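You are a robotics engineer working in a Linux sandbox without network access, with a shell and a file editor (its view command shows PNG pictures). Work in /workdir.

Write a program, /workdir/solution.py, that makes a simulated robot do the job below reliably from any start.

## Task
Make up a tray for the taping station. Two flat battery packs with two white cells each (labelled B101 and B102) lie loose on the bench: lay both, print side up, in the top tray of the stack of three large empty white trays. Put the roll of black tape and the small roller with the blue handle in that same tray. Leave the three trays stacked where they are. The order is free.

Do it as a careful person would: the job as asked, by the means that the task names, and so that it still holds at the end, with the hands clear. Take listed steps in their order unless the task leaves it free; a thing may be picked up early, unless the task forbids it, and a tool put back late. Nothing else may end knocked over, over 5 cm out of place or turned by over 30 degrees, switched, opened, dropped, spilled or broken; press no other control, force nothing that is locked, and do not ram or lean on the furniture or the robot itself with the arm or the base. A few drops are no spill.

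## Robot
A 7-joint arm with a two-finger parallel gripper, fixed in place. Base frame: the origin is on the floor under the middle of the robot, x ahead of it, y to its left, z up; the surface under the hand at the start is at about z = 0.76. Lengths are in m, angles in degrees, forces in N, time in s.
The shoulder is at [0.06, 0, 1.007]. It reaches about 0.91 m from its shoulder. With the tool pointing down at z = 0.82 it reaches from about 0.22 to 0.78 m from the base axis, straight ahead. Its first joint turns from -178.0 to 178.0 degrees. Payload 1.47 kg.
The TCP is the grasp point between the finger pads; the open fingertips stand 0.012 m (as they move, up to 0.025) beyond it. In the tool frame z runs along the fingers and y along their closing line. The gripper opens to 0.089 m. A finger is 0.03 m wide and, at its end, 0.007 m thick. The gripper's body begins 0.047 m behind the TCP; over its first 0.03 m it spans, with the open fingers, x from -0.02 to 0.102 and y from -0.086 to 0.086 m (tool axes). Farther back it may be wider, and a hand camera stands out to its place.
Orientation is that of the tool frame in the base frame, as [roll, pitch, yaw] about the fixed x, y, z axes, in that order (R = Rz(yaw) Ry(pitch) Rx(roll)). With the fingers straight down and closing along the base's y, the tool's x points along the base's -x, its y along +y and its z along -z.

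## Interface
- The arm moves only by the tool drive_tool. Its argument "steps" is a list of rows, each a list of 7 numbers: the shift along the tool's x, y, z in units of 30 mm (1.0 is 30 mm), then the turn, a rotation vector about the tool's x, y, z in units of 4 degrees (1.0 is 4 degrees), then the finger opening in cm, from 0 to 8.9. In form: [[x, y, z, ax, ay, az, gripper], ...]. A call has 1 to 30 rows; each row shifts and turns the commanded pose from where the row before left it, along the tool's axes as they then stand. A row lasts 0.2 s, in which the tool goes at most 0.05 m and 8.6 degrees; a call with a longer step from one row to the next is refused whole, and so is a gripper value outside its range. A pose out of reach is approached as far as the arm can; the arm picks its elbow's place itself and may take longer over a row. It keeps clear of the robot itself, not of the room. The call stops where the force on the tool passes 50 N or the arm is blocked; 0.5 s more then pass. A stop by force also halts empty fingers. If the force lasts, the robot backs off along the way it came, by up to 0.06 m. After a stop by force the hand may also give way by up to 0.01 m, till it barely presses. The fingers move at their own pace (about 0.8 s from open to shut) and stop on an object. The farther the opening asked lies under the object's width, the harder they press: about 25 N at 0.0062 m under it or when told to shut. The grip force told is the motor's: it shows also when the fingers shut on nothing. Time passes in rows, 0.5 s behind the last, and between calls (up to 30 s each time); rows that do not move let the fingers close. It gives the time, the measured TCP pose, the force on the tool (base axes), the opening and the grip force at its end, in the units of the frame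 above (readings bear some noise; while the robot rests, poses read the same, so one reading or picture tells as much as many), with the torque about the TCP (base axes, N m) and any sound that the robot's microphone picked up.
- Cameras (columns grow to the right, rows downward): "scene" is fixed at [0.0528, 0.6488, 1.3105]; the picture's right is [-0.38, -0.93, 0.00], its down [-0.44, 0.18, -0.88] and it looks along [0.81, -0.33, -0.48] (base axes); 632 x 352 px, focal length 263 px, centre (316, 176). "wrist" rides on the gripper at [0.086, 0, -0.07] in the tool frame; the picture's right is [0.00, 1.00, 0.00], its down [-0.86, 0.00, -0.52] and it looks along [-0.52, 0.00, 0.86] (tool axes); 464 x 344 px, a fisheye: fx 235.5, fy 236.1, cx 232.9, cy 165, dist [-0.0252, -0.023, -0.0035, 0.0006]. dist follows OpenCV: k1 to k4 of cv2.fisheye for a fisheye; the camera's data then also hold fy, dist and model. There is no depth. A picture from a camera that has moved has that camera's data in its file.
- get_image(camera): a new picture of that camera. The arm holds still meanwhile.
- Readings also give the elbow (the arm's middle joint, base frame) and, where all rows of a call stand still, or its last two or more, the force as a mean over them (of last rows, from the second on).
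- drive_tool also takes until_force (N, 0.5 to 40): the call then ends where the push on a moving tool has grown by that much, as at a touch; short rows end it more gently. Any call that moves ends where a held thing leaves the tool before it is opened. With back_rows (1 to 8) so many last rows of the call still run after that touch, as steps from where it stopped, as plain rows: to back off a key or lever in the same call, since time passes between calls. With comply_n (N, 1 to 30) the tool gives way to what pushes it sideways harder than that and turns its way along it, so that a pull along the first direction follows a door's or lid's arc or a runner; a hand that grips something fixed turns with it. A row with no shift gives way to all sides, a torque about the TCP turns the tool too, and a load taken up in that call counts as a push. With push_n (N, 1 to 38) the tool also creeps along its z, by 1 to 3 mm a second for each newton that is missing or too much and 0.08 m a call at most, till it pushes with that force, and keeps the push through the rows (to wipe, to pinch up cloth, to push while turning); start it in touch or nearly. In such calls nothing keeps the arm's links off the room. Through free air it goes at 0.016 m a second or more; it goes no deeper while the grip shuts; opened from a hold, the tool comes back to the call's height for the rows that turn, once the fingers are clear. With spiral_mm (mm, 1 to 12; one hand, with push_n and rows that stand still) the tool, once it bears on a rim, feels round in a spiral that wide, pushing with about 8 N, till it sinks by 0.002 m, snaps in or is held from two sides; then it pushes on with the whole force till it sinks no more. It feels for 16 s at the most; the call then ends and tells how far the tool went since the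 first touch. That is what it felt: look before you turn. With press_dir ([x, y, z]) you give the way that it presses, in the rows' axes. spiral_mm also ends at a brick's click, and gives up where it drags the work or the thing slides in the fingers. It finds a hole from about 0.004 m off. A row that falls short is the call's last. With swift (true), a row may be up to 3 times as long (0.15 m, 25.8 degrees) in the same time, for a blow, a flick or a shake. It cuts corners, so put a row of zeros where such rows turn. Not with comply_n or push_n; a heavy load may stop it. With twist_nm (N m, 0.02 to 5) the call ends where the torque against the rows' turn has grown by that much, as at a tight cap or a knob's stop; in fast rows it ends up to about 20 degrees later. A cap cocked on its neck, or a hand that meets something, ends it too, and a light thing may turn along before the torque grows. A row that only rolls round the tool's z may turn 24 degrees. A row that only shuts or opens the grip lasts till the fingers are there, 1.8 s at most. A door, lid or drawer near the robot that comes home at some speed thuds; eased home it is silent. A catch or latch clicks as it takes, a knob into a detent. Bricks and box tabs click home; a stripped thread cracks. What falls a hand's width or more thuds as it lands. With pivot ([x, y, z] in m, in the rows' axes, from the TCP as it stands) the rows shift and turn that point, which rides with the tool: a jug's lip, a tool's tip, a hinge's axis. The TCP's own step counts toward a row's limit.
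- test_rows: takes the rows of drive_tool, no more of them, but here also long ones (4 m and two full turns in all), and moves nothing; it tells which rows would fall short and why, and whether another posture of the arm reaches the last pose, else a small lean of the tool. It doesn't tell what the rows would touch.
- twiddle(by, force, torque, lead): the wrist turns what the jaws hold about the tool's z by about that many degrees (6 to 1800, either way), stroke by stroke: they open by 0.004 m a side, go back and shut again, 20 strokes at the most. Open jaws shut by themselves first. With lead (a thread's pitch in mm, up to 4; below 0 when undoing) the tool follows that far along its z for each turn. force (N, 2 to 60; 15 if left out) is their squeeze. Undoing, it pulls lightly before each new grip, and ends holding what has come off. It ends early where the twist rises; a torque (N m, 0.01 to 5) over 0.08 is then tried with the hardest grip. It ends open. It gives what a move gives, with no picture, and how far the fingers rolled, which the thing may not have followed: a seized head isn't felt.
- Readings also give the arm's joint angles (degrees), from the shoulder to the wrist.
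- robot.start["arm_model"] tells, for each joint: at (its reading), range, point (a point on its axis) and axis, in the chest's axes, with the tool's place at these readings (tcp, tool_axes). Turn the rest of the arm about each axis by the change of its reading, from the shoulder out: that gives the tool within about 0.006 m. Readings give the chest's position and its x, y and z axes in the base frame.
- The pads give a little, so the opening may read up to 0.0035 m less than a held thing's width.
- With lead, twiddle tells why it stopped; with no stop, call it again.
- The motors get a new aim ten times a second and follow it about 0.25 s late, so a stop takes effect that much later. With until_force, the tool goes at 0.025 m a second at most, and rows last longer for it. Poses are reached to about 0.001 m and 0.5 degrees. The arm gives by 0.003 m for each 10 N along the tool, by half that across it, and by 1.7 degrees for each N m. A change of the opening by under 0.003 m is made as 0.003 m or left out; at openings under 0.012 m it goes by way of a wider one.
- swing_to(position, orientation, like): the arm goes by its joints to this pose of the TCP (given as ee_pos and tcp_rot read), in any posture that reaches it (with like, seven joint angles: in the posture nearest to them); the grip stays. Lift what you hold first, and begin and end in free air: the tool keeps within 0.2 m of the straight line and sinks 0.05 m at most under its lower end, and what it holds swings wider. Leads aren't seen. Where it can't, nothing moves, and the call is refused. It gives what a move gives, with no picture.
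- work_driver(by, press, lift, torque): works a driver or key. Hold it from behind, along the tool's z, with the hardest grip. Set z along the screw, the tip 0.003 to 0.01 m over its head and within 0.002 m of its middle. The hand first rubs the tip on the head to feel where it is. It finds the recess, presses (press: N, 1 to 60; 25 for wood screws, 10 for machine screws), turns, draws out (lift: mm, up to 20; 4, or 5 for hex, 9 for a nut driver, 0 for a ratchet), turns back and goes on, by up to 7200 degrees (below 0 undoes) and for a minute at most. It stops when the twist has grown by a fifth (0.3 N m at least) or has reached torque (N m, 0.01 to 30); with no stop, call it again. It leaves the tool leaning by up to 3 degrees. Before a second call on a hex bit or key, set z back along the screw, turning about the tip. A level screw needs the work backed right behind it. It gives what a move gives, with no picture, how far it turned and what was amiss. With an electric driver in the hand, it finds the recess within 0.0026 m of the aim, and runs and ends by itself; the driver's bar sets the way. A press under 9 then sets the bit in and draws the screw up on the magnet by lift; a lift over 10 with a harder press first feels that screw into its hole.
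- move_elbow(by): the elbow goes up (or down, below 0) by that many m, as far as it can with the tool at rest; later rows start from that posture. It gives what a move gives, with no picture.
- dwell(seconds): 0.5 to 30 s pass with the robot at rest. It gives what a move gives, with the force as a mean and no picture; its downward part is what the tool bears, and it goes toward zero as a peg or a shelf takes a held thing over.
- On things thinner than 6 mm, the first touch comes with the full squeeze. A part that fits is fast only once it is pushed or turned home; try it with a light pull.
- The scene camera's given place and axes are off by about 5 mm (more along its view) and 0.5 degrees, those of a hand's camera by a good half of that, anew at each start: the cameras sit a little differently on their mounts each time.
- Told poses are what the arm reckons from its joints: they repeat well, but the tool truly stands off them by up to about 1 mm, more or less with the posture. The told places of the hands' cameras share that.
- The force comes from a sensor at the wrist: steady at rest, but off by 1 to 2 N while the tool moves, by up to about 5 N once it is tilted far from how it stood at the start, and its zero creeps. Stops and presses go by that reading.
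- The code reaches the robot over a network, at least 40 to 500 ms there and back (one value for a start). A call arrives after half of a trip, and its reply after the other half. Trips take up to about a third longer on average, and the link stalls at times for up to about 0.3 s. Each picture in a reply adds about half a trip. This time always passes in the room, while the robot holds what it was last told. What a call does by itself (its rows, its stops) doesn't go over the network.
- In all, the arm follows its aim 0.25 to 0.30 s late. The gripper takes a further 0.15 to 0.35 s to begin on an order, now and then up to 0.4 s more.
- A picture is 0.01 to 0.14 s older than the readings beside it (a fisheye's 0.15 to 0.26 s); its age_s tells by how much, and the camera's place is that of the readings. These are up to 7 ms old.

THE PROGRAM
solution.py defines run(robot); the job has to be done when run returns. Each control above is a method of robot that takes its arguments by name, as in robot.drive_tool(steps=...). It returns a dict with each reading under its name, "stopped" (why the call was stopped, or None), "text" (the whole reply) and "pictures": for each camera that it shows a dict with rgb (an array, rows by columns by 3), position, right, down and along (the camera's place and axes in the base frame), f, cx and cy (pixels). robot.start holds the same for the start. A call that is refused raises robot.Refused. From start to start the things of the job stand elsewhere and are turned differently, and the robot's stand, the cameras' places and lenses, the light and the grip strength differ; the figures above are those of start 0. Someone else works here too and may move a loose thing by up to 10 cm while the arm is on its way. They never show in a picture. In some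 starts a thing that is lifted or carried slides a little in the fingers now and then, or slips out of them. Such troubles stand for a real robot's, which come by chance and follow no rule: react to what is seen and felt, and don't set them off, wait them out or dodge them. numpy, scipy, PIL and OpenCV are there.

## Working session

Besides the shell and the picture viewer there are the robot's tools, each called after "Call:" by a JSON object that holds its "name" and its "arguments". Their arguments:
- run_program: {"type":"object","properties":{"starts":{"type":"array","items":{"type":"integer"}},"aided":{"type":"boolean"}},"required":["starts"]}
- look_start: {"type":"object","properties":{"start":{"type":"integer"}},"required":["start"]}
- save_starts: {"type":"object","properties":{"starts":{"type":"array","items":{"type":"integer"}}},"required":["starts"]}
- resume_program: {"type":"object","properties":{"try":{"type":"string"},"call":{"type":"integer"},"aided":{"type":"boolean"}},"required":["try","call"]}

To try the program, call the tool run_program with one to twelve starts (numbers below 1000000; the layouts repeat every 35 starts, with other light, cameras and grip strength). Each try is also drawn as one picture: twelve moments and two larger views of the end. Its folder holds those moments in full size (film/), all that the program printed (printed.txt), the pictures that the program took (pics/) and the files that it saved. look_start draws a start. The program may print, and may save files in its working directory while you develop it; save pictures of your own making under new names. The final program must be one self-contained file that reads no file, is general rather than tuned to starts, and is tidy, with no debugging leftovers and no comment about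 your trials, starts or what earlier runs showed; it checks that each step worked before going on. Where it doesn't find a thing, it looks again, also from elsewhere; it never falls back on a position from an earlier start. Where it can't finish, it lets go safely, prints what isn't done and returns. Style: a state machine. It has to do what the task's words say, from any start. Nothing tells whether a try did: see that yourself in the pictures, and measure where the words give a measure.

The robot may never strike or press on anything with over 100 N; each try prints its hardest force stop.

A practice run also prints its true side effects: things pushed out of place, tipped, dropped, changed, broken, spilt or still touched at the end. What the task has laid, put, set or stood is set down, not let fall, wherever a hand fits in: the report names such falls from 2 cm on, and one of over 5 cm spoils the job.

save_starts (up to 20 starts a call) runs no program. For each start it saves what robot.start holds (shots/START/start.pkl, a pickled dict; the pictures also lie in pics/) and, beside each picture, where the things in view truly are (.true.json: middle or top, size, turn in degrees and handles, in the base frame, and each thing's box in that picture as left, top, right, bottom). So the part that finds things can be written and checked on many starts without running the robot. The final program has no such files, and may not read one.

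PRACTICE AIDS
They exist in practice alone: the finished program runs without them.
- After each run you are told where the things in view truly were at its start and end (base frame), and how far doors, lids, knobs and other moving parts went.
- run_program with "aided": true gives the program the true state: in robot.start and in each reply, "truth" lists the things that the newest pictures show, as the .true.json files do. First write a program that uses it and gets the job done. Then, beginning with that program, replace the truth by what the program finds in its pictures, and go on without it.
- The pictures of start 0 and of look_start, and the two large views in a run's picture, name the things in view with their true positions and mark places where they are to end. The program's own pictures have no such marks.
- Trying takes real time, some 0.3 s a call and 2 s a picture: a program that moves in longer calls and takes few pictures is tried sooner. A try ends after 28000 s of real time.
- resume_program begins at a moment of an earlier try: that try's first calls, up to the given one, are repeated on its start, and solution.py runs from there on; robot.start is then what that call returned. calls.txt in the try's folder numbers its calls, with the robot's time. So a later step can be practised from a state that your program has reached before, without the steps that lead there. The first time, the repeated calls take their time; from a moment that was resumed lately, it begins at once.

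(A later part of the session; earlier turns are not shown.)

```bash
cd /workdir && ls && cat mk.sh && cat p1_base.py
```

```text
__pycache__
b1.py
b2.py
b3.py
dbg.py
dev.py
e1.py
e2.py
e3.py
e4.py
e5.py
e6.py
e7.py
e8.py
e9.py
ed.py
fake.py
grid.py
last.py
lib0.py
mk.sh
mont.py
p1.bak
p1_base.py
p2.bak
p2_vision.py
p3.bak
p3_push.py
p4.bak
p4_job.py
pics
ps.pkl
ps.py
runs
shots
sl.py
slip.py
solution.py
start0
sv.py
t1.py
t2.py
t3.py
t5.py
t6.py
t7.py
t8.py
t9.py
tab.py
te.py
te2.py
te3.py
te4.py
te5.py
te6.py
tp.py
tq.py
tv.py
tv2.py
tw.py
v
vv.py
vv2.py
#!/bin/bash
cd /workdir; cat p1_base.py p2_vision.py p3_push.py p4_job.py "$@" > solution.py; python3 -m py_compile solution.py && wc -l solution.py
"""Make up a tray: two battery packs, a roll of tape and a roller go into the top tray.

The tape and the roller are gripped from above. A pack is wider than the jaws, so it is
pushed round and part way over the bench's edge, taken by its faces, stood on its far edge
in a pocket of the tray and let down on the lower finger.

Lengths are in m and angles in radians. The bench frame has its origin on the front edge,
before the tray's middle: u runs to the right, v away from the robot, and z up from the top.
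"""
from collections import Counter
from dataclasses import dataclass, replace
from enum import Enum, auto
from itertools import cycle, product

import cv2
import numpy as np
from scipy import ndimage
from scipy.optimize import least_squares, minimize
from scipy.spatial.transform import Rotation

rad = np.radians
RIGHT, AWAY, UP = np.eye(3)

NOMINAL_TOP = 0.76
FULLY_OPEN = 0.089
FINGER_HALF_WIDTH = 0.015
FINGER_THICKNESS = 0.0063
MAST = np.array([-0.105, 0.17, 0.0])
STAND_MIDDLE = np.array([0.01, 0.04, NOMINAL_TOP])
STAND_HALF = (0.15, 0.17)
CAMERA_MOUNT = np.array([0.086, 0.0, -0.07])


class Setback(Exception):
    """A step did not work; the state machine decides what to try next."""


class Dropped(Setback):
    """The held thing has left the fingers."""


# ---------------------------------------------------------------- geometry

def unit(vector):
    vector = np.asarray(vector, float)
    return vector / np.linalg.norm(vector)


def wrap(angle, period=2 * np.pi):
    return (angle + period / 2) % period - period / 2


def heading(azimuth):
    return np.array([np.cos(azimuth), np.sin(azimuth), 0.0])


def azimuth_of(vector):
    return float(np.arctan2(vector[1], vector[0]))


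def spin(angle):
    """Rotation about the vertical."""
    c, s = np.cos(angle), np.sin(angle)
    return np.array([[c, -s, 0.0], [s, c, 0.0], [0.0, 0.0, 1.0]])


def turn(rotation_vector):
    return Rotation.from_rotvec(rotation_vector).as_matrix()


def turn_vector(matrix):
    return Rotation.from_matrix(matrix).as_rotvec()


def at_height(point, z):
    return np.array([point[0], point[1], z])


def along_line(corners, count):
    """Evenly spaced points on the line through the corners."""
    lengths = np.concatenate([[0], np.cumsum(np.linalg.norm(np.diff(corners, axis=0), axis=1) + 1e-6)])
    return np.column_stack([np.interp(np.linspace(0, lengths[-1], count), lengths, column)
                            for column in np.transpose(corners)])


def from_above(azimuth, lean=0.0):
    """Tool axes with a level closing line; fingers and camera lean out towards the azimuth."""
    x = heading(azimuth) * np.cos(lean) + UP * np.sin(lean)
    z = heading(azimuth) * np.sin(lean) - UP * np.cos(lean)
    return np.column_stack([x, np.cross(z, x), z])


def from_side(azimuth, dip, side):
    """Tool axes with one finger over the other; side 1 has the camera on the left."""
    z = heading(azimuth) * np.cos(dip) - UP * np.sin(dip)
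    y = side * (heading(azimuth) * np.sin(dip) + UP * np.cos(dip))
    return np.column_stack([np.cross(y, z), y, z])


def tip_length(opening):
    """How far the fingertips stand beyond the TCP."""
    return float(np.interp(opening, [0.0, 0.02, 0.04, 0.06, 0.08, 0.089],
                           [0.0245, 0.0253, 0.0243, 0.0213, 0.0157, 0.012]))


# ---------------------------------------------------------------- the arm

class Kinematics:
    """The arm's own model, used to choose postures and the ways between them."""

    EASE = np.array([0.0, 0.0, 1.0, 0.0, 0.5, 0.0, 0.0])
    WRIST_SEEDS = rad([(0, 45), (0, -30), (-90, 80), (90, 80)])

    def __init__(self, start):
        model = start["arm_model"]
        chest, origin = np.array(start["chest axes"]).T, np.array(start["chest position"])
        self.zero = rad(model["at"])
        self.low, self.high = rad(model["range"]).T
        self.points = np.array(model["point"]) @ chest.T + origin
        self.axes = np.array([unit(chest @ axis) for axis in model["axis"]])
        self.skews = [np.cross(np.eye(3), axis) for axis in self.axes]
        self.tcp = chest @ model["tcp"] + origin
        self.tool = turn(turn_vector(chest @ np.array(model["tool_axes"]).T))
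        self.shoulder = self.points[0]
        self.high[0] = azimuth_of(MAST - self.shoulder)
        elbow, wrist = self.points[[3, 5]]
        self.stretch = np.linalg.norm(elbow - self.shoulder) + np.linalg.norm(wrist - elbow)
        self.wrist_offset = np.linalg.norm(np.cross(self.tcp - wrist, self.tool[:, 2]))
        self.hand_length = (self.tcp - wrist) @ self.tool[:, 2]

    def forward(self, joints):
        """The TCP's place and axes, its Jacobian and the places of the joints."""
        axes, shift = np.eye(3), np.zeros(3)
        places, directions = [], []
        for point, axis, skew, angle in zip(self.points, self.axes, self.skews, joints - self.zero):
            places.append(axes @ point + shift)
            directions.append(axes @ axis)
            axes = axes @ (np.eye(3) + np.sin(angle) * skew + (1 - np.cos(angle)) * skew @ skew)
            shift = places[-1] - axes @ point
        place, places, directions = axes @ self.tcp + shift, np.array(places), np.array(directions)
        jacobian = np.vstack([np.cross(directions, place - places).T, directions.T])
        return place, axes @ self.tool, jacobian, places

    def spare_reach(self, place, axes):
        """By how much the arm is short of being stretched out at this pose."""
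        flange = place - self.hand_length * axes[:, 2] - self.shoulder
        along = flange @ axes[:, 2]
        across = np.sqrt(max(flange @ flange - along ** 2, 0.0))
        return self.stretch - np.hypot(along, across - self.wrist_offset)

    def mast_gap(self, places):
        """The forearm's point nearest to the mast, and the level vector from the mast to it."""
        elbow, wrist = places[[3, 5]]
        level = at_height(wrist - elbow, 0.0)
        point = elbow + (wrist - elbow) * np.clip((MAST - elbow) @ level / (level @ level + 1e-9), 0, 1)
        return point, at_height(point - MAST, 0.0)

    def strain(self, joints, jacobian, places):
        """Residuals that keep the elbow up, the joints off their limits and the arm off the mast; their slopes."""
        over = joints - np.clip(joints, self.low + 0.3, self.high - 0.3)
        point, gap = self.mast_gap(places)
        close = min(np.linalg.norm(gap) - 0.15, 0.0)
        widening = (np.arange(7) < 4) * (np.cross(jacobian[3:].T, point - places) @ unit(gap)) if close else np.zeros(7)
        slopes = np.vstack([np.diag(self.EASE), np.diag(6.0 * (over != 0)), 30 * widening])
        return np.concatenate([self.EASE * joints, 6.0 * over, [30 * close]]), slopes

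    def solve(self, place, axes, seed, relax=25):
        """A posture for the pose near the seed, eased for some steps; None if there is none."""
        joints = np.array(seed, float)
        for step in range(relax + 30):
            here, here_axes, jacobian, places = self.forward(joints)
            strain, slopes = self.strain(joints, jacobian, places)
            jacobian[3:] *= 0.3
            error = np.concatenate([place - here, 0.3 * turn_vector(axes @ here_axes.T)])
            if step >= relax and np.linalg.norm(error) < 3e-4:
                free = np.linalg.norm(self.mast_gap(places)[1]) > 0.08
                return joints if free and self.low[6] + 0.08 < joints[6] < self.high[6] - 0.08 else None
            weight = 1e-4 * (step < relax)
            damping = (2e-5 + weight + 0.1 * error @ error) * np.eye(7)
            change = np.linalg.solve(jacobian.T @ jacobian + weight * slopes.T @ slopes + damping,
                                     jacobian.T @ error - weight * slopes.T @ strain)
            joints += change / max(1.0, np.abs(change).max() / 0.5)
            joints[:6] = np.clip(joints[:6], self.low[:6] + 0.08, self.high[:6] - 0.08)
            joints[6] = wrap(joints[6])
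        return None

    def postures(self, place, axes):
        """Postures for the pose as (cost, joints), the easiest first."""
        bearing = azimuth_of(place - self.hand_length * axes[:, 2] - self.shoulder)
        found = []
        for roll, bend in self.WRIST_SEEDS:
            seed = np.array([min(bearing, 1.5), 0.5, 0.0, 1.9, roll, bend, 0.0])
            rest = self.forward(seed)[1].T @ axes
            seed[6] = np.arctan2(rest[1, 0] - rest[0, 1], rest[0, 0] + rest[1, 1])
            joints = self.solve(place, axes, seed)
            if joints is not None and self.forward(joints)[3][3, 2] > self.shoulder[2] - 0.02:
                if all(np.abs(joints - other).max() > 0.3 for _, other in found):
                    found.append((float(np.sum(self.strain(joints, *self.forward(joints)[2:])[0] ** 2)), joints))
        return sorted(found, key=lambda entry: entry[0])

    def track(self, first, last, poses, stiffness):
        """Smooth postures along the poses; stiffness weighs tilts about the tool's x, y, z."""
        count = len(poses)
        path = np.linspace(first, last, count + 2)
        bends = 2 * np.eye(count) - np.eye(count, k=1) - np.eye(count, k=-1)
        for _ in range(30):
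            matrix = np.kron(bends, np.eye(7)) + 0.1 * np.eye(7 * count)
            pull = path[:-2] - 2 * path[1:-1] + path[2:]
            for i, (place, axes) in enumerate(poses):
                here, here_axes, jacobian, places = self.forward(path[i + 1])
                weights = np.diag(stiffness) @ axes.T
                strain, slopes = self.strain(path[i + 1], jacobian, places)
                rows = np.vstack([60 * jacobian[:3], weights @ jacobian[3:], 0.2 * slopes])
                error = np.concatenate([60 * (place - here),
                                        weights @ turn_vector(axes @ here_axes.T), -0.2 * strain])
                matrix[7 * i:7 * i + 7, 7 * i:7 * i + 7] += rows.T @ rows
                pull[i] += rows.T @ error
            change = np.linalg.solve(matrix, pull.ravel()).reshape(count, 7)
            path[1:-1] += change / max(1.0, np.abs(change).max() / 0.25)
            path[1:-1] = np.clip(path[1:-1], self.low + 0.06, self.high - 0.06)
            if np.abs(change).max() < 0.005:
                break
        return path

    def thin_out(self, path, tolerance):
        """The postures of a path that straight joint moves need to stay within the tolerance."""
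        def marks(joints):
            place, axes, _, _ = self.forward(joints)
            return place + 0.08 * np.vstack([np.zeros(3), axes.T])

        wanted = [marks(joints) for joints in path]
        kept, i = [], 0
        while i < len(path) - 1:
            j = len(path) - 1
            while j > i + 1 and any(np.abs(marks(joints) - wanted[i + k]).max() > tolerance for k, joints
                                    in enumerate(np.linspace(path[i], path[j], j - i + 1))):
                j -= 1
            kept.append(path[j])
            i = j
        return kept


class Arm:
    """Moves in the bench frame, each checked against the readings."""

    def __init__(self, robot):
        self.robot = robot
        self.model = Kinematics(robot.start)
        self.origin, self.frame = NOMINAL_TOP * UP, np.eye(3)
        self.grip = min(robot.start["opening"], FULLY_OPEN)
        self.least_hold = None
        self._read(robot.start)

    def _read(self, reply):
        self.joints = rad(reply["joint angles"])
        self.opening = reply["opening"]
        self.force = self.frame.T @ reply["ft_force"]
        self.measured = self.frame.T @ (np.array(reply["ee_pos"]) - self.origin)
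        self.place = self.measured
        self.axes = self.frame.T @ Rotation.from_euler("xyz", reply["tcp_rot"], degrees=True).as_matrix()
        stopped = reply["stopped"] or ""
        if self.least_hold is not None and self.opening < self.least_hold:
            self.least_hold = None
            raise Dropped("it slipped out of the fingers")
        return stopped

    def _call(self, control, **arguments):
        try:
            return self._read(control(**arguments))
        except self.robot.Refused as refusal:
            raise Setback(f"a move was refused: {refusal}") from refusal

    def move_frame(self, origin, angle):
        """Put the frame's origin at a point of the present frame and turn it by the angle."""
        self.origin, self.frame = self.origin + self.frame @ origin, self.frame @ spin(angle)
        self.place, self.axes = spin(-angle) @ (self.place - origin), spin(-angle) @ self.axes

    def in_base(self, place, axes):
        return self.origin + self.frame @ place, self.frame @ axes

    def in_bench(self, place, axes):
        return self.frame.T @ (place - self.origin), self.frame.T @ axes

    @property
    def shoulder(self):
        return self.frame.T @ (self.model.shoulder - self.origin)

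    def bearing(self, place):
        return azimuth_of(place[:2] - self.shoulder[:2])

    def spare_reach(self, place, axes):
        return self.model.spare_reach(*self.in_base(place, axes))

    def postures(self, place, axes):
        return self.model.postures(*self.in_base(place, axes))

    def posture_for(self, pose, then=(), nearness=0.03):
        """An easy posture for the pose, near the present one, from which the further poses can be followed."""
        options = sorted(self.postures(*pose),
                         key=lambda option: option[0] + nearness * np.sum((option[1] - self.joints) ** 2))
        if not options:
            raise Setback("the pose is out of reach")
        return next((joints for _, joints in options if self.follow(joints, then) is not None), options[0][1])

    def follow(self, joints, poses):
        """The posture that the arm drifts into along the poses; None if it can't keep to them."""
        for pose in poses:
            before, joints = joints, self.model.solve(*self.in_base(*pose), joints, relax=0)
            if joints is None or np.abs(joints - before).max() > 1.2:
                return None
        return joints

    def _rows(self, poses, step, swivel):
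        rows, reached = [], []
        place, axes = self.place, self.axes
        for goal, goal_axes in poses:
            twist = turn_vector(axes.T @ goal_axes)
            count = int(max(1, np.ceil(np.linalg.norm(goal - place) / step),
                            np.ceil(np.linalg.norm(twist) / swivel)))
            shift = (goal - place) / count
            for _ in range(count):
                row = [*(axes.T @ shift / 0.03), *(twist / count / rad(4)), min(100 * self.grip, 8.9)]
                rows.append([float(value) for value in row])
                place, axes = place + shift, axes @ turn(twist / count)
                reached.append((place, axes))
        return rows, reached

    def can_glide(self, poses):
        rows, _ = self._rows(poses, 0.03, rad(15))
        return "fall short" not in self.robot.test_rows(steps=rows[:30])["text"]

    def glide(self, poses, step=0.025, swivel=rad(7), touch=None):
        """Go through the poses on straight lines. True if a touch of that force ended it."""
        rows, reached = self._rows(poses, step, swivel)
        options = {} if touch is None else {"until_force": touch}
        for first in range(0, len(rows), 30):
            axes_before = self.axes
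            stopped = self._call(self.robot.drive_tool, steps=rows[first:first + 30], **options)
            place, axes = reached[first:first + 30][-1]
            if "as much as was asked" in stopped:
                if np.allclose(axes, axes_before, atol=1e-6):
                    self.axes = axes
                return True
            if stopped or np.linalg.norm(self.measured - place) > 0.006:
                raise Setback(f"the hand did not get there ({stopped or 'it fell short'})")
            self.place, self.axes = place, axes
        return False

    def shift(self, by, **options):
        return self.glide([(self.place + by, self.axes)], **options)

        if abs(opening - self.grip) > 1e-4 or abs(opening - self.opening) > 0.003:
            self.grip = opening
            place, axes = self.place, self.axes
            rows, _ = self._rows([(place, axes)] * 3, 1.0, 1.0)
            if not self._call(self.robot.drive_tool, steps=rows):
                self.place, self.axes = place, axes

    def swing(self, joints, via=(), stiffness=(0.2, 0.2, 0.0), tolerance=0.045):
        """Go to the posture by the joints, the TCP keeping to straight lines through the via points."""
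        goal, goal_axes = self.in_bench(*self.model.forward(joints)[:2])
        twist = turn_vector(self.axes.T @ goal_axes)
        poses = [self.in_base(place, self.axes @ turn(share * twist))
                 for place, share in zip(along_line([self.place, *via, goal], 16), np.linspace(0, 1, 16))]
        path = self.model.track(self.joints, joints, poses[1:-1], stiffness)
        for posture in self.model.thin_out(path, tolerance):
            place, axes = self.model.forward(posture)[:2]
            pose = {"position": place.tolist(),
                    "orientation": Rotation.from_matrix(axes).as_euler("xyz", degrees=True).tolist()}
            try:
                stopped = self._read(self.robot.swing_to(**pose, like=np.degrees(posture).tolist()))
            except self.robot.Refused:
                stopped = self._call(self.robot.swing_to, **pose)
            if stopped:
                raise Setback(f"the swing was stopped ({stopped})")
            self.place, self.axes = self.in_bench(place, axes)
```

```bash
cd /workdir && cat p2_vision.py
```

```text
# ---------------------------------------------------------------- the things and how they look

GREY = np.array([1, 1, 1], np.float32) / 3
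WARMTH = np.array([1, 0, -1], np.float32)
REDNESS = np.array([1, -1, 0], np.float32)

TRAY_FLOOR = 0.029
TRAY_DIVIDER = 0.038
TRAY_RIM = 0.043
ON_WALLS = (TRAY_FLOOR + TRAY_RIM) / 2
POCKET_HALF = (0.130, 0.089)
POCKET_OFFSET = 0.0933
LEAD_MIDDLE = (0.074, 0.061)
LEAD_HALF = (0.007, 0.014)
FINGER_CORNERS = np.array([(0.015, 0.051, 0.0), (0.015, 0.051, 0.012), (0.015, 0.0445, 0.012),
                           (-0.015, 0.0445, 0.012), (-0.015, 0.0445, -0.02)])


def within(x, y, half_x, half_y):
    return (np.abs(x) < half_x) & (np.abs(y) < half_y)


def tray_pattern(x, y, _):
    """The white rim against the dark top."""
    return np.select([within(x, y, 0.112, 0.164), within(x, y, 0.136, 0.188), within(x, y, 0.16, 0.212)],
                     [np.nan, 1.0, 0.0], np.nan)


def pack_pattern(x, y, backdrop):
    """Two white cells in a dark frame against the backdrop; where that is unknown, the inner part alone."""
    cells = within(np.abs(x) - 0.0497, y + 0.005, 0.0392, 0.041)
    glossy = within(x - 0.051, y - 0.04, 0.034, 0.009)
    if backdrop is None:
        return np.where(within(x, y - 0.002, 0.082, 0.044) & ~glossy, cells, np.nan)
    around = within(x, y, 0.103, 0.057) & ((backdrop > 0) | (y < 0.0475))
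    return np.select([glossy, cells, within(x, y, 0.0935, 0.0475), around], [np.nan, 1.0, 0.0, backdrop], np.nan)


def tape_pattern(x, y, _):
    """The tan core."""
    radius = np.hypot(x, y)
    return np.select([np.abs(radius - 0.0187) < 0.0024, radius < 0.03], [1.0, 0.0], np.nan)


def upended_tape_pattern(x, y, _):
    """The inside of the core, seen at a slant."""
    return np.select([np.hypot(x / 0.008, y / 0.019) < 1, np.hypot(x / 0.017, y / 0.03) < 1], [1.0, 0.0], np.nan)


def roller_pattern(x, y, _):
    """The blue handle and the orange wheel."""
    return np.select([within(x + 0.028, y, 0.041, 0.008), within(x - 0.065, y, 0.013, 0.0115),
                      within(x - 0.004, y, 0.08, 0.017)], [-1.0, 1.4, 0.0], np.nan)


@dataclass(frozen=True, eq=False)
class Kind:
    """A thing's outline, and its pattern: in which colour mix, how high, how fine, how alike."""
    half: tuple
    rounding: float
    pattern: object
    channel: object
    height: float
    pitch: float
    turns: object
    likeness: float
    contrast: float


TRAY = Kind((0.1425, 0.195), 0.0, tray_pattern, GREY, TRAY_RIM, 0.01, rad(range(0, 180, 6)), 0.68, 0.25)
PACK = Kind((0.095, 0.0475), 0.0, pack_pattern, GREY, 0.0055, 0.004, rad(range(0, 360, 6)), 0.76, 0.2)
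TAPE = Kind((0.031, 0.031), 0.031, tape_pattern, WARMTH, 0.019, 0.0016, [0.0], 0.55, 0.04)
UPENDED_TAPE = Kind((0.017, 0.031), 0.0, upended_tape_pattern, WARMTH, 0.031, 0.002, rad(range(0, 180, 15)), 0.76, 0.06)
ROLLER = Kind((0.078, 0.016), 0.0, roller_pattern, WARMTH, 0.011, 0.004, rad(range(0, 360, 8)), 0.76, 0.1)


@dataclass(frozen=True, eq=False)
class Outline:
    """A rectangle with rounded corners, lying level."""
    middle: np.ndarray
    yaw: float
    half: tuple
    rounding: float = 0.0
    overturned: bool = False

    @property
    def on_bench(self):
        return self.middle[2] < 0.002

    @property
    def on_tray(self):
        return self.middle[2] > TRAY_FLOOR - 0.002

    @property
    def backdrop(self):
        """How bright it is all round: on the bench, on the tray's floor; None on the tray's walls."""
        return 0.0 if self.on_bench else 0.9 if abs(self.middle[2] - TRAY_FLOOR) < 0.002 else None

    def point(self, x, y, z=0.0):
        return self.middle + np.stack(np.broadcast_arrays(x, y, z), axis=-1) @ spin(self.yaw).T

    def part(self, middle, half, z=0.0):
        return Outline(self.point(*middle, z), self.yaw, half)

    def distance(self, points):
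        """From the points to the outline, seen from above; below zero inside."""
        own = (points[..., :2] - self.middle[:2]) @ spin(self.yaw)[:2, :2]
        x, y = np.moveaxis(np.abs(own) - self.half + self.rounding, -1, 0)
        return np.hypot(np.maximum(x, 0), np.maximum(y, 0)) + np.minimum(np.maximum(x, y), 0) - self.rounding

    def border(self):
        """Points all round the outline."""
        ring = np.array([(x, y) for x in np.linspace(-1, 1, 5) for y in np.linspace(-1, 1, 5)
                         if max(abs(x), abs(y)) == 1])
        outward = ring / np.linalg.norm(ring, axis=1, keepdims=True)
        return self.point(*(ring * (np.array(self.half) - self.rounding) + self.rounding * outward).T)


def clearance(points, outlines):
    return np.min([np.ones(points.shape[:-1])] + [outline.distance(points) for outline in outlines], axis=0)


def lattice(half, pitch):
    return np.meshgrid(*[pitch * np.arange(-np.ceil(reach / pitch), np.ceil(reach / pitch) + 1) for reach in half])


def compare(total, seen, picture, used, pattern):
    """Correlation and contrast of a picture against a pattern, and the share of it in sight."""
    count = np.maximum(total(seen, used), 1.0)
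    picture_mean, pattern_mean = total(picture, used) / count, total(seen, pattern) / count
    both = total(picture, pattern) / count - picture_mean * pattern_mean
    picture_spread = np.maximum(total(picture ** 2, used) / count - picture_mean ** 2, 1e-4)
    pattern_spread = np.maximum(total(seen, pattern ** 2) / count - pattern_mean ** 2, 0.05)
    return both / np.sqrt(picture_spread * pattern_spread), both / pattern_spread, count / used.sum()


def masked(values):
    return np.isfinite(values).astype(np.float32), np.nan_to_num(values).astype(np.float32)


# ---------------------------------------------------------------- seeing

class View:
    """A picture of the hand camera, read at points of the bench frame."""

    FIELD = 1.05

    def __init__(self, picture, arm, offset, white):
        axes = np.column_stack([picture["right"], picture["down"], picture["along"]])
        place, self.axes = arm.in_bench(np.array(picture["position"]), axes)
        self.place = place + arm.axes @ offset
        self.lens, self.white = picture, white
        self.whole = (picture["rgb"] / white).astype(np.float32)
        hand = np.zeros(self.whole.shape[:2], np.uint8)
        inner, tip = arm.opening / 2 - 0.004, tip_length(arm.opening) + 0.003
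        finger = [(x, y, z) for x in (-0.019, 0.019)
                  for y, z in [(inner, tip), (inner + 0.016, tip), (inner, -0.03), (inner + 0.03, -0.03)]]
        body = [(x, y, z) for x, z in [(0.016, -0.022), (-0.03, -0.06)] for y in (0.0, 0.03, 0.06, 0.1)]
        for corners in (finger, body):
            for side in (1, -1):
                pixels = self.project(arm.place + (np.array(corners) * [1, side, 1]) @ arm.axes.T)[0]
                cv2.fillConvexPoly(hand, cv2.convexHull(pixels.astype(np.int32)), 1)
        self.clear = np.where(hand[..., None], np.float32(np.nan), self.whole)

    def project(self, points):
        """The pixels of the points and their angles off the fisheye's axis."""
        lens, local = self.lens, (points - self.place) @ self.axes
        across = np.hypot(local[..., 0], local[..., 1]) + 1e-9
        angle = np.arctan2(across, local[..., 2])
        scale = angle * np.polyval([*lens["dist"][::-1], 1.0], angle ** 2) / across
        return local[..., :2] * scale[..., None] * [lens["f"], lens["fy"]] + [lens["cx"], lens["cy"]], angle

    def colours(self, points, with_hand=False):
        """The colours at a grid of points; NaN where a point is out of sight."""
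        pixels, angle = self.project(points)
        pixels[angle > self.FIELD] = -10
        return cv2.remap(self.whole if with_hand else self.clear, pixels.astype(np.float32), None,
                         cv2.INTER_LINEAR, borderValue=(np.nan,) * 3)

    def patch(self, outline, pitch):
        return self.colours(outline.point(*lattice(outline.half, pitch)))

    def darkening(self, points, directions, reach, pitch, with_hand=False):
        """How far from each point, along its direction, the picture darkens most, and how steeply."""
        steps = np.arange(-reach, reach, pitch)
        grey = self.colours(points[:, None] + steps[:, None] * directions[:, None], with_hand) @ GREY
        slope = np.nan_to_num(ndimage.gaussian_filter1d(grey, 3.0, order=1, mode="nearest"))
        return steps[slope.argmin(axis=1)], -slope.min(axis=1)

    def find(self, kind, area, in_sight=0.8):
        """The things of a kind with their middles in the area and lying at its height, best first."""
        x, y = lattice([np.hypot(*kind.half) * 1.12 - 0.5 * kind.rounding] * 2, kind.pitch)
        points = area.point(*lattice(np.array(area.half) + x.max(), kind.pitch), kind.height)
        plan = masked(self.colours(points) @ kind.channel)
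        scores = []
        for yaw in kind.turns:
            c, s = np.cos(yaw), np.sin(yaw)
            likeness, contrast, share = compare(lambda a, b: cv2.matchTemplate(a, b, cv2.TM_CCORR), *plan,
                                                *masked(kind.pattern(c * x + s * y, c * y - s * x, area.backdrop)))
            scores.append(likeness * (share > in_sight) * (contrast > 0.7 * kind.contrast))
        best, turns = np.max(scores, axis=0), np.argmax(scores, axis=0)
        middles = points[len(x) // 2:, len(x) // 2:][:best.shape[0], :best.shape[1]] - kind.height * UP
        found, needed = {}, kind.likeness * (0.8 if kind is PACK and area.backdrop is None else 1.0)
        for _ in range(4):
            peak = np.unravel_index(best.argmax(), best.shape)
            if best[peak] < 0.8 * needed:
                break
            guess = Outline(middles[peak], area.yaw + kind.turns[turns[peak]], kind.half, kind.rounding)
            best[guess.distance(middles) < min(kind.half)] = 0
            thing, likeness, contrast, share = self._refine(kind, guess)
            if likeness > needed and contrast > kind.contrast and self._is_whole(kind, thing):
                found[self._lead_side(thing) if kind is PACK and not thing.on_tray else thing] = likeness + 0.3 * share
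        return sorted(found, key=found.get, reverse=True)

    def misses(self, kind, thing):
        """Whether enough of the thing's place is in sight to tell that it lies there no longer."""
        seen, likeness, _, share = self._refine(kind, thing)
        return share > 0.45 and (likeness < 0.8 * kind.likeness or np.linalg.norm(seen.middle - thing.middle) > 0.007)

    def clutter(self, known):
        """Outlines of the other bright or orange things on the bench."""
        pitch = 0.005
        points = Outline(np.array([self.place[0], 0.22, 0.0]), 0.0, (0.6, 0.2)).point(*lattice((0.6, 0.2), pitch))
        plan = np.nan_to_num(self.colours(points))
        mask = ((plan @ GREY > 0.55) | (plan @ WARMTH > 0.25)) & (clearance(points, known) > 0.01)
        mask = cv2.morphologyEx(mask.astype(np.uint8), cv2.MORPH_CLOSE, np.ones((3, 3)))
        outlines = []
        for contour in cv2.findContours(mask, cv2.RETR_EXTERNAL, cv2.CHAIN_APPROX_SIMPLE)[0]:
            middle, size, angle = cv2.minAreaRect(contour)
            if min(size) * pitch > 0.06 and cv2.contourArea(contour) > 0.4 * np.prod(size):
                outlines.append(Outline(points[0, 0] + pitch * at_height(middle, 0.0), rad(angle), pitch * np.array(size) / 2))
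        return outlines

    def _refine(self, kind, guess):
        pitch, size = kind.pitch / 4, np.hypot(*kind.half)
        x, y = lattice(np.array(kind.half) * 1.2, pitch)
        pattern = masked(kind.pattern(x, y, guess.backdrop))
        plan = self.patch(guess.part((0, 0), np.array(kind.half) * 1.2 + 16 * pitch, kind.height), pitch) @ kind.channel

        def rate(change):
            rotation = spin(change[2] * pitch / size)[:2, :2]
            shift = change[:2] + np.array(plan.shape[::-1]) // 2 - rotation @ (np.array(x.shape[::-1]) // 2)
            cut = cv2.warpAffine(plan, np.column_stack([rotation, shift]), x.shape[::-1],
                                 flags=cv2.INTER_LINEAR | cv2.WARP_INVERSE_MAP, borderValue=np.nan)
            return compare(np.vdot, *masked(cut), *pattern)

        simplex = np.vstack([np.zeros(3), 2 * np.eye(3)])
        change = minimize(lambda change: -rate(change)[0], np.zeros(3), method="Nelder-Mead", bounds=[(-12, 12)] * 3,
                          options={"initial_simplex": simplex, "xatol": 0.1, "fatol": 1e-3}).x
        thing = Outline(guess.point(*change[:2] * pitch), guess.yaw + change[2] * pitch / size,
                        kind.half, kind.rounding)
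        return thing, *rate(change)

    def _is_whole(self, kind, thing):
        """A pattern may match by chance: a handle must be blue, a core tan, and a pack's bar and ends dark."""
        def patch(x, y, half):
            return self.patch(thing.part((x, y), half, kind.height), 0.002)

        if kind is ROLLER:
            handle = patch(-0.028, 0.0, (0.035, 0.005))
            return np.mean(handle[..., 2] > 1.25 * handle[..., 0] + 0.05) > 0.4
        if kind is UPENDED_TAPE:
            core = patch(0.0, 0.0, (0.004, 0.014))
            return np.mean(core @ REDNESS < 0.55 * core @ WARMTH) > 0.7
        if kind is PACK:
            left, bar, right = (patch(x, -0.005, (0.004, 0.034)) @ GREY for x in (-0.02, 0.0, 0.02))
            least = bar + 0.25
            for x in (-0.092, 0.092) if thing.on_tray else ():
                least = np.fmax(least, (patch(x, -0.005, (0.012, 0.034)) @ GREY).min(axis=1, keepdims=True) + 0.12)
            return np.mean(np.minimum(left, right) > least) > 0.5
        return True

    def _spread(self, outline, channel, low, high):
        values = self.patch(outline, 0.001) @ channel
        return np.subtract(*np.nanpercentile(values, [high, low])) if np.isfinite(values).mean() > 0.7 else np.nan

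    def _lead_side(self, pack):
        """The cells look alike every way round: the red lead and the printed codes tell which it is."""
        def red(way, x):
            return self._spread(way.part((x, 0.054), (0.014, 0.006), PACK.height), REDNESS, 30, 92)

        def evidence(way):
            codes = [self._spread(way.part((x, -0.034), (0.008, 0.007), PACK.height), GREY, 10, 90) - 0.06
                     for x in (-0.075, 0.024)]
            return np.nansum([3 * (red(way, LEAD_MIDDLE[0]) - 0.04), *codes])

        ways = [pack, Outline(pack.point(0.0, -0.01), pack.yaw + np.pi, pack.half)]
        if all(red(way, LEAD_MIDDLE[0]) < 0.04 for way in ways):
            for way in ways:
                if red(way, -LEAD_MIDDLE[0]) > 0.08:
                    return replace(way, overturned=True)
        return max(ways, key=evidence)

    def camera_offset(self, arm):
        """How far the camera sits off its told place, from the open fingers' outline against white."""
        points, inward = [], []
        for side in (1, -1):
            corners = arm.place + (FINGER_CORNERS * [1, side, 1]) @ arm.axes.T
            for first, last in zip(corners, corners[1:]):
                for point in np.linspace(first, last, 9)[2:-2]:
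                    normal = unit(np.cross(last - first, point - self.place))
                    points.append(point)
                    inward.append(normal * np.sign(normal @ (corners.mean(axis=0) - point)))
        inward = np.array(inward)
        gaps, _ = self.darkening(np.array(points), inward, 0.006, 0.0001, with_hand=True)
        fit = least_squares(lambda offset: inward @ offset + gaps, np.zeros(3), loss="soft_l1", f_scale=3e-4, gtol=1e-14)
        return arm.axes.T @ fit.x

    def front_edge(self, near, far):
        """The line where the light floor gives way to the dark top, as v over u; None if not in sight."""
        u = self.place[0] + self.place[2] * np.linspace(-1.5, 1.5, 100)
        points = np.column_stack([u, np.full_like(u, (near + far) / 2), np.zeros_like(u)])
        gaps, steepness = self.darkening(points, np.tile(AWAY, (len(u), 1)), (far - near) / 2, 0.0007)
        u, v = u[steepness > 0.008], (points[:, 1] + gaps)[steepness > 0.008]
        lines = [np.abs(v - v[i] - slope * (u - u[i])) < 0.003
                 for i in range(len(u)) for slope in np.arange(-0.2, 0.2, 0.005)]
        on_line = max(lines, key=np.sum, default=np.zeros(0))
        return np.poly1d(np.polyfit(u[on_line], v[on_line], 1)) if on_line.sum() >= 18 else None
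```

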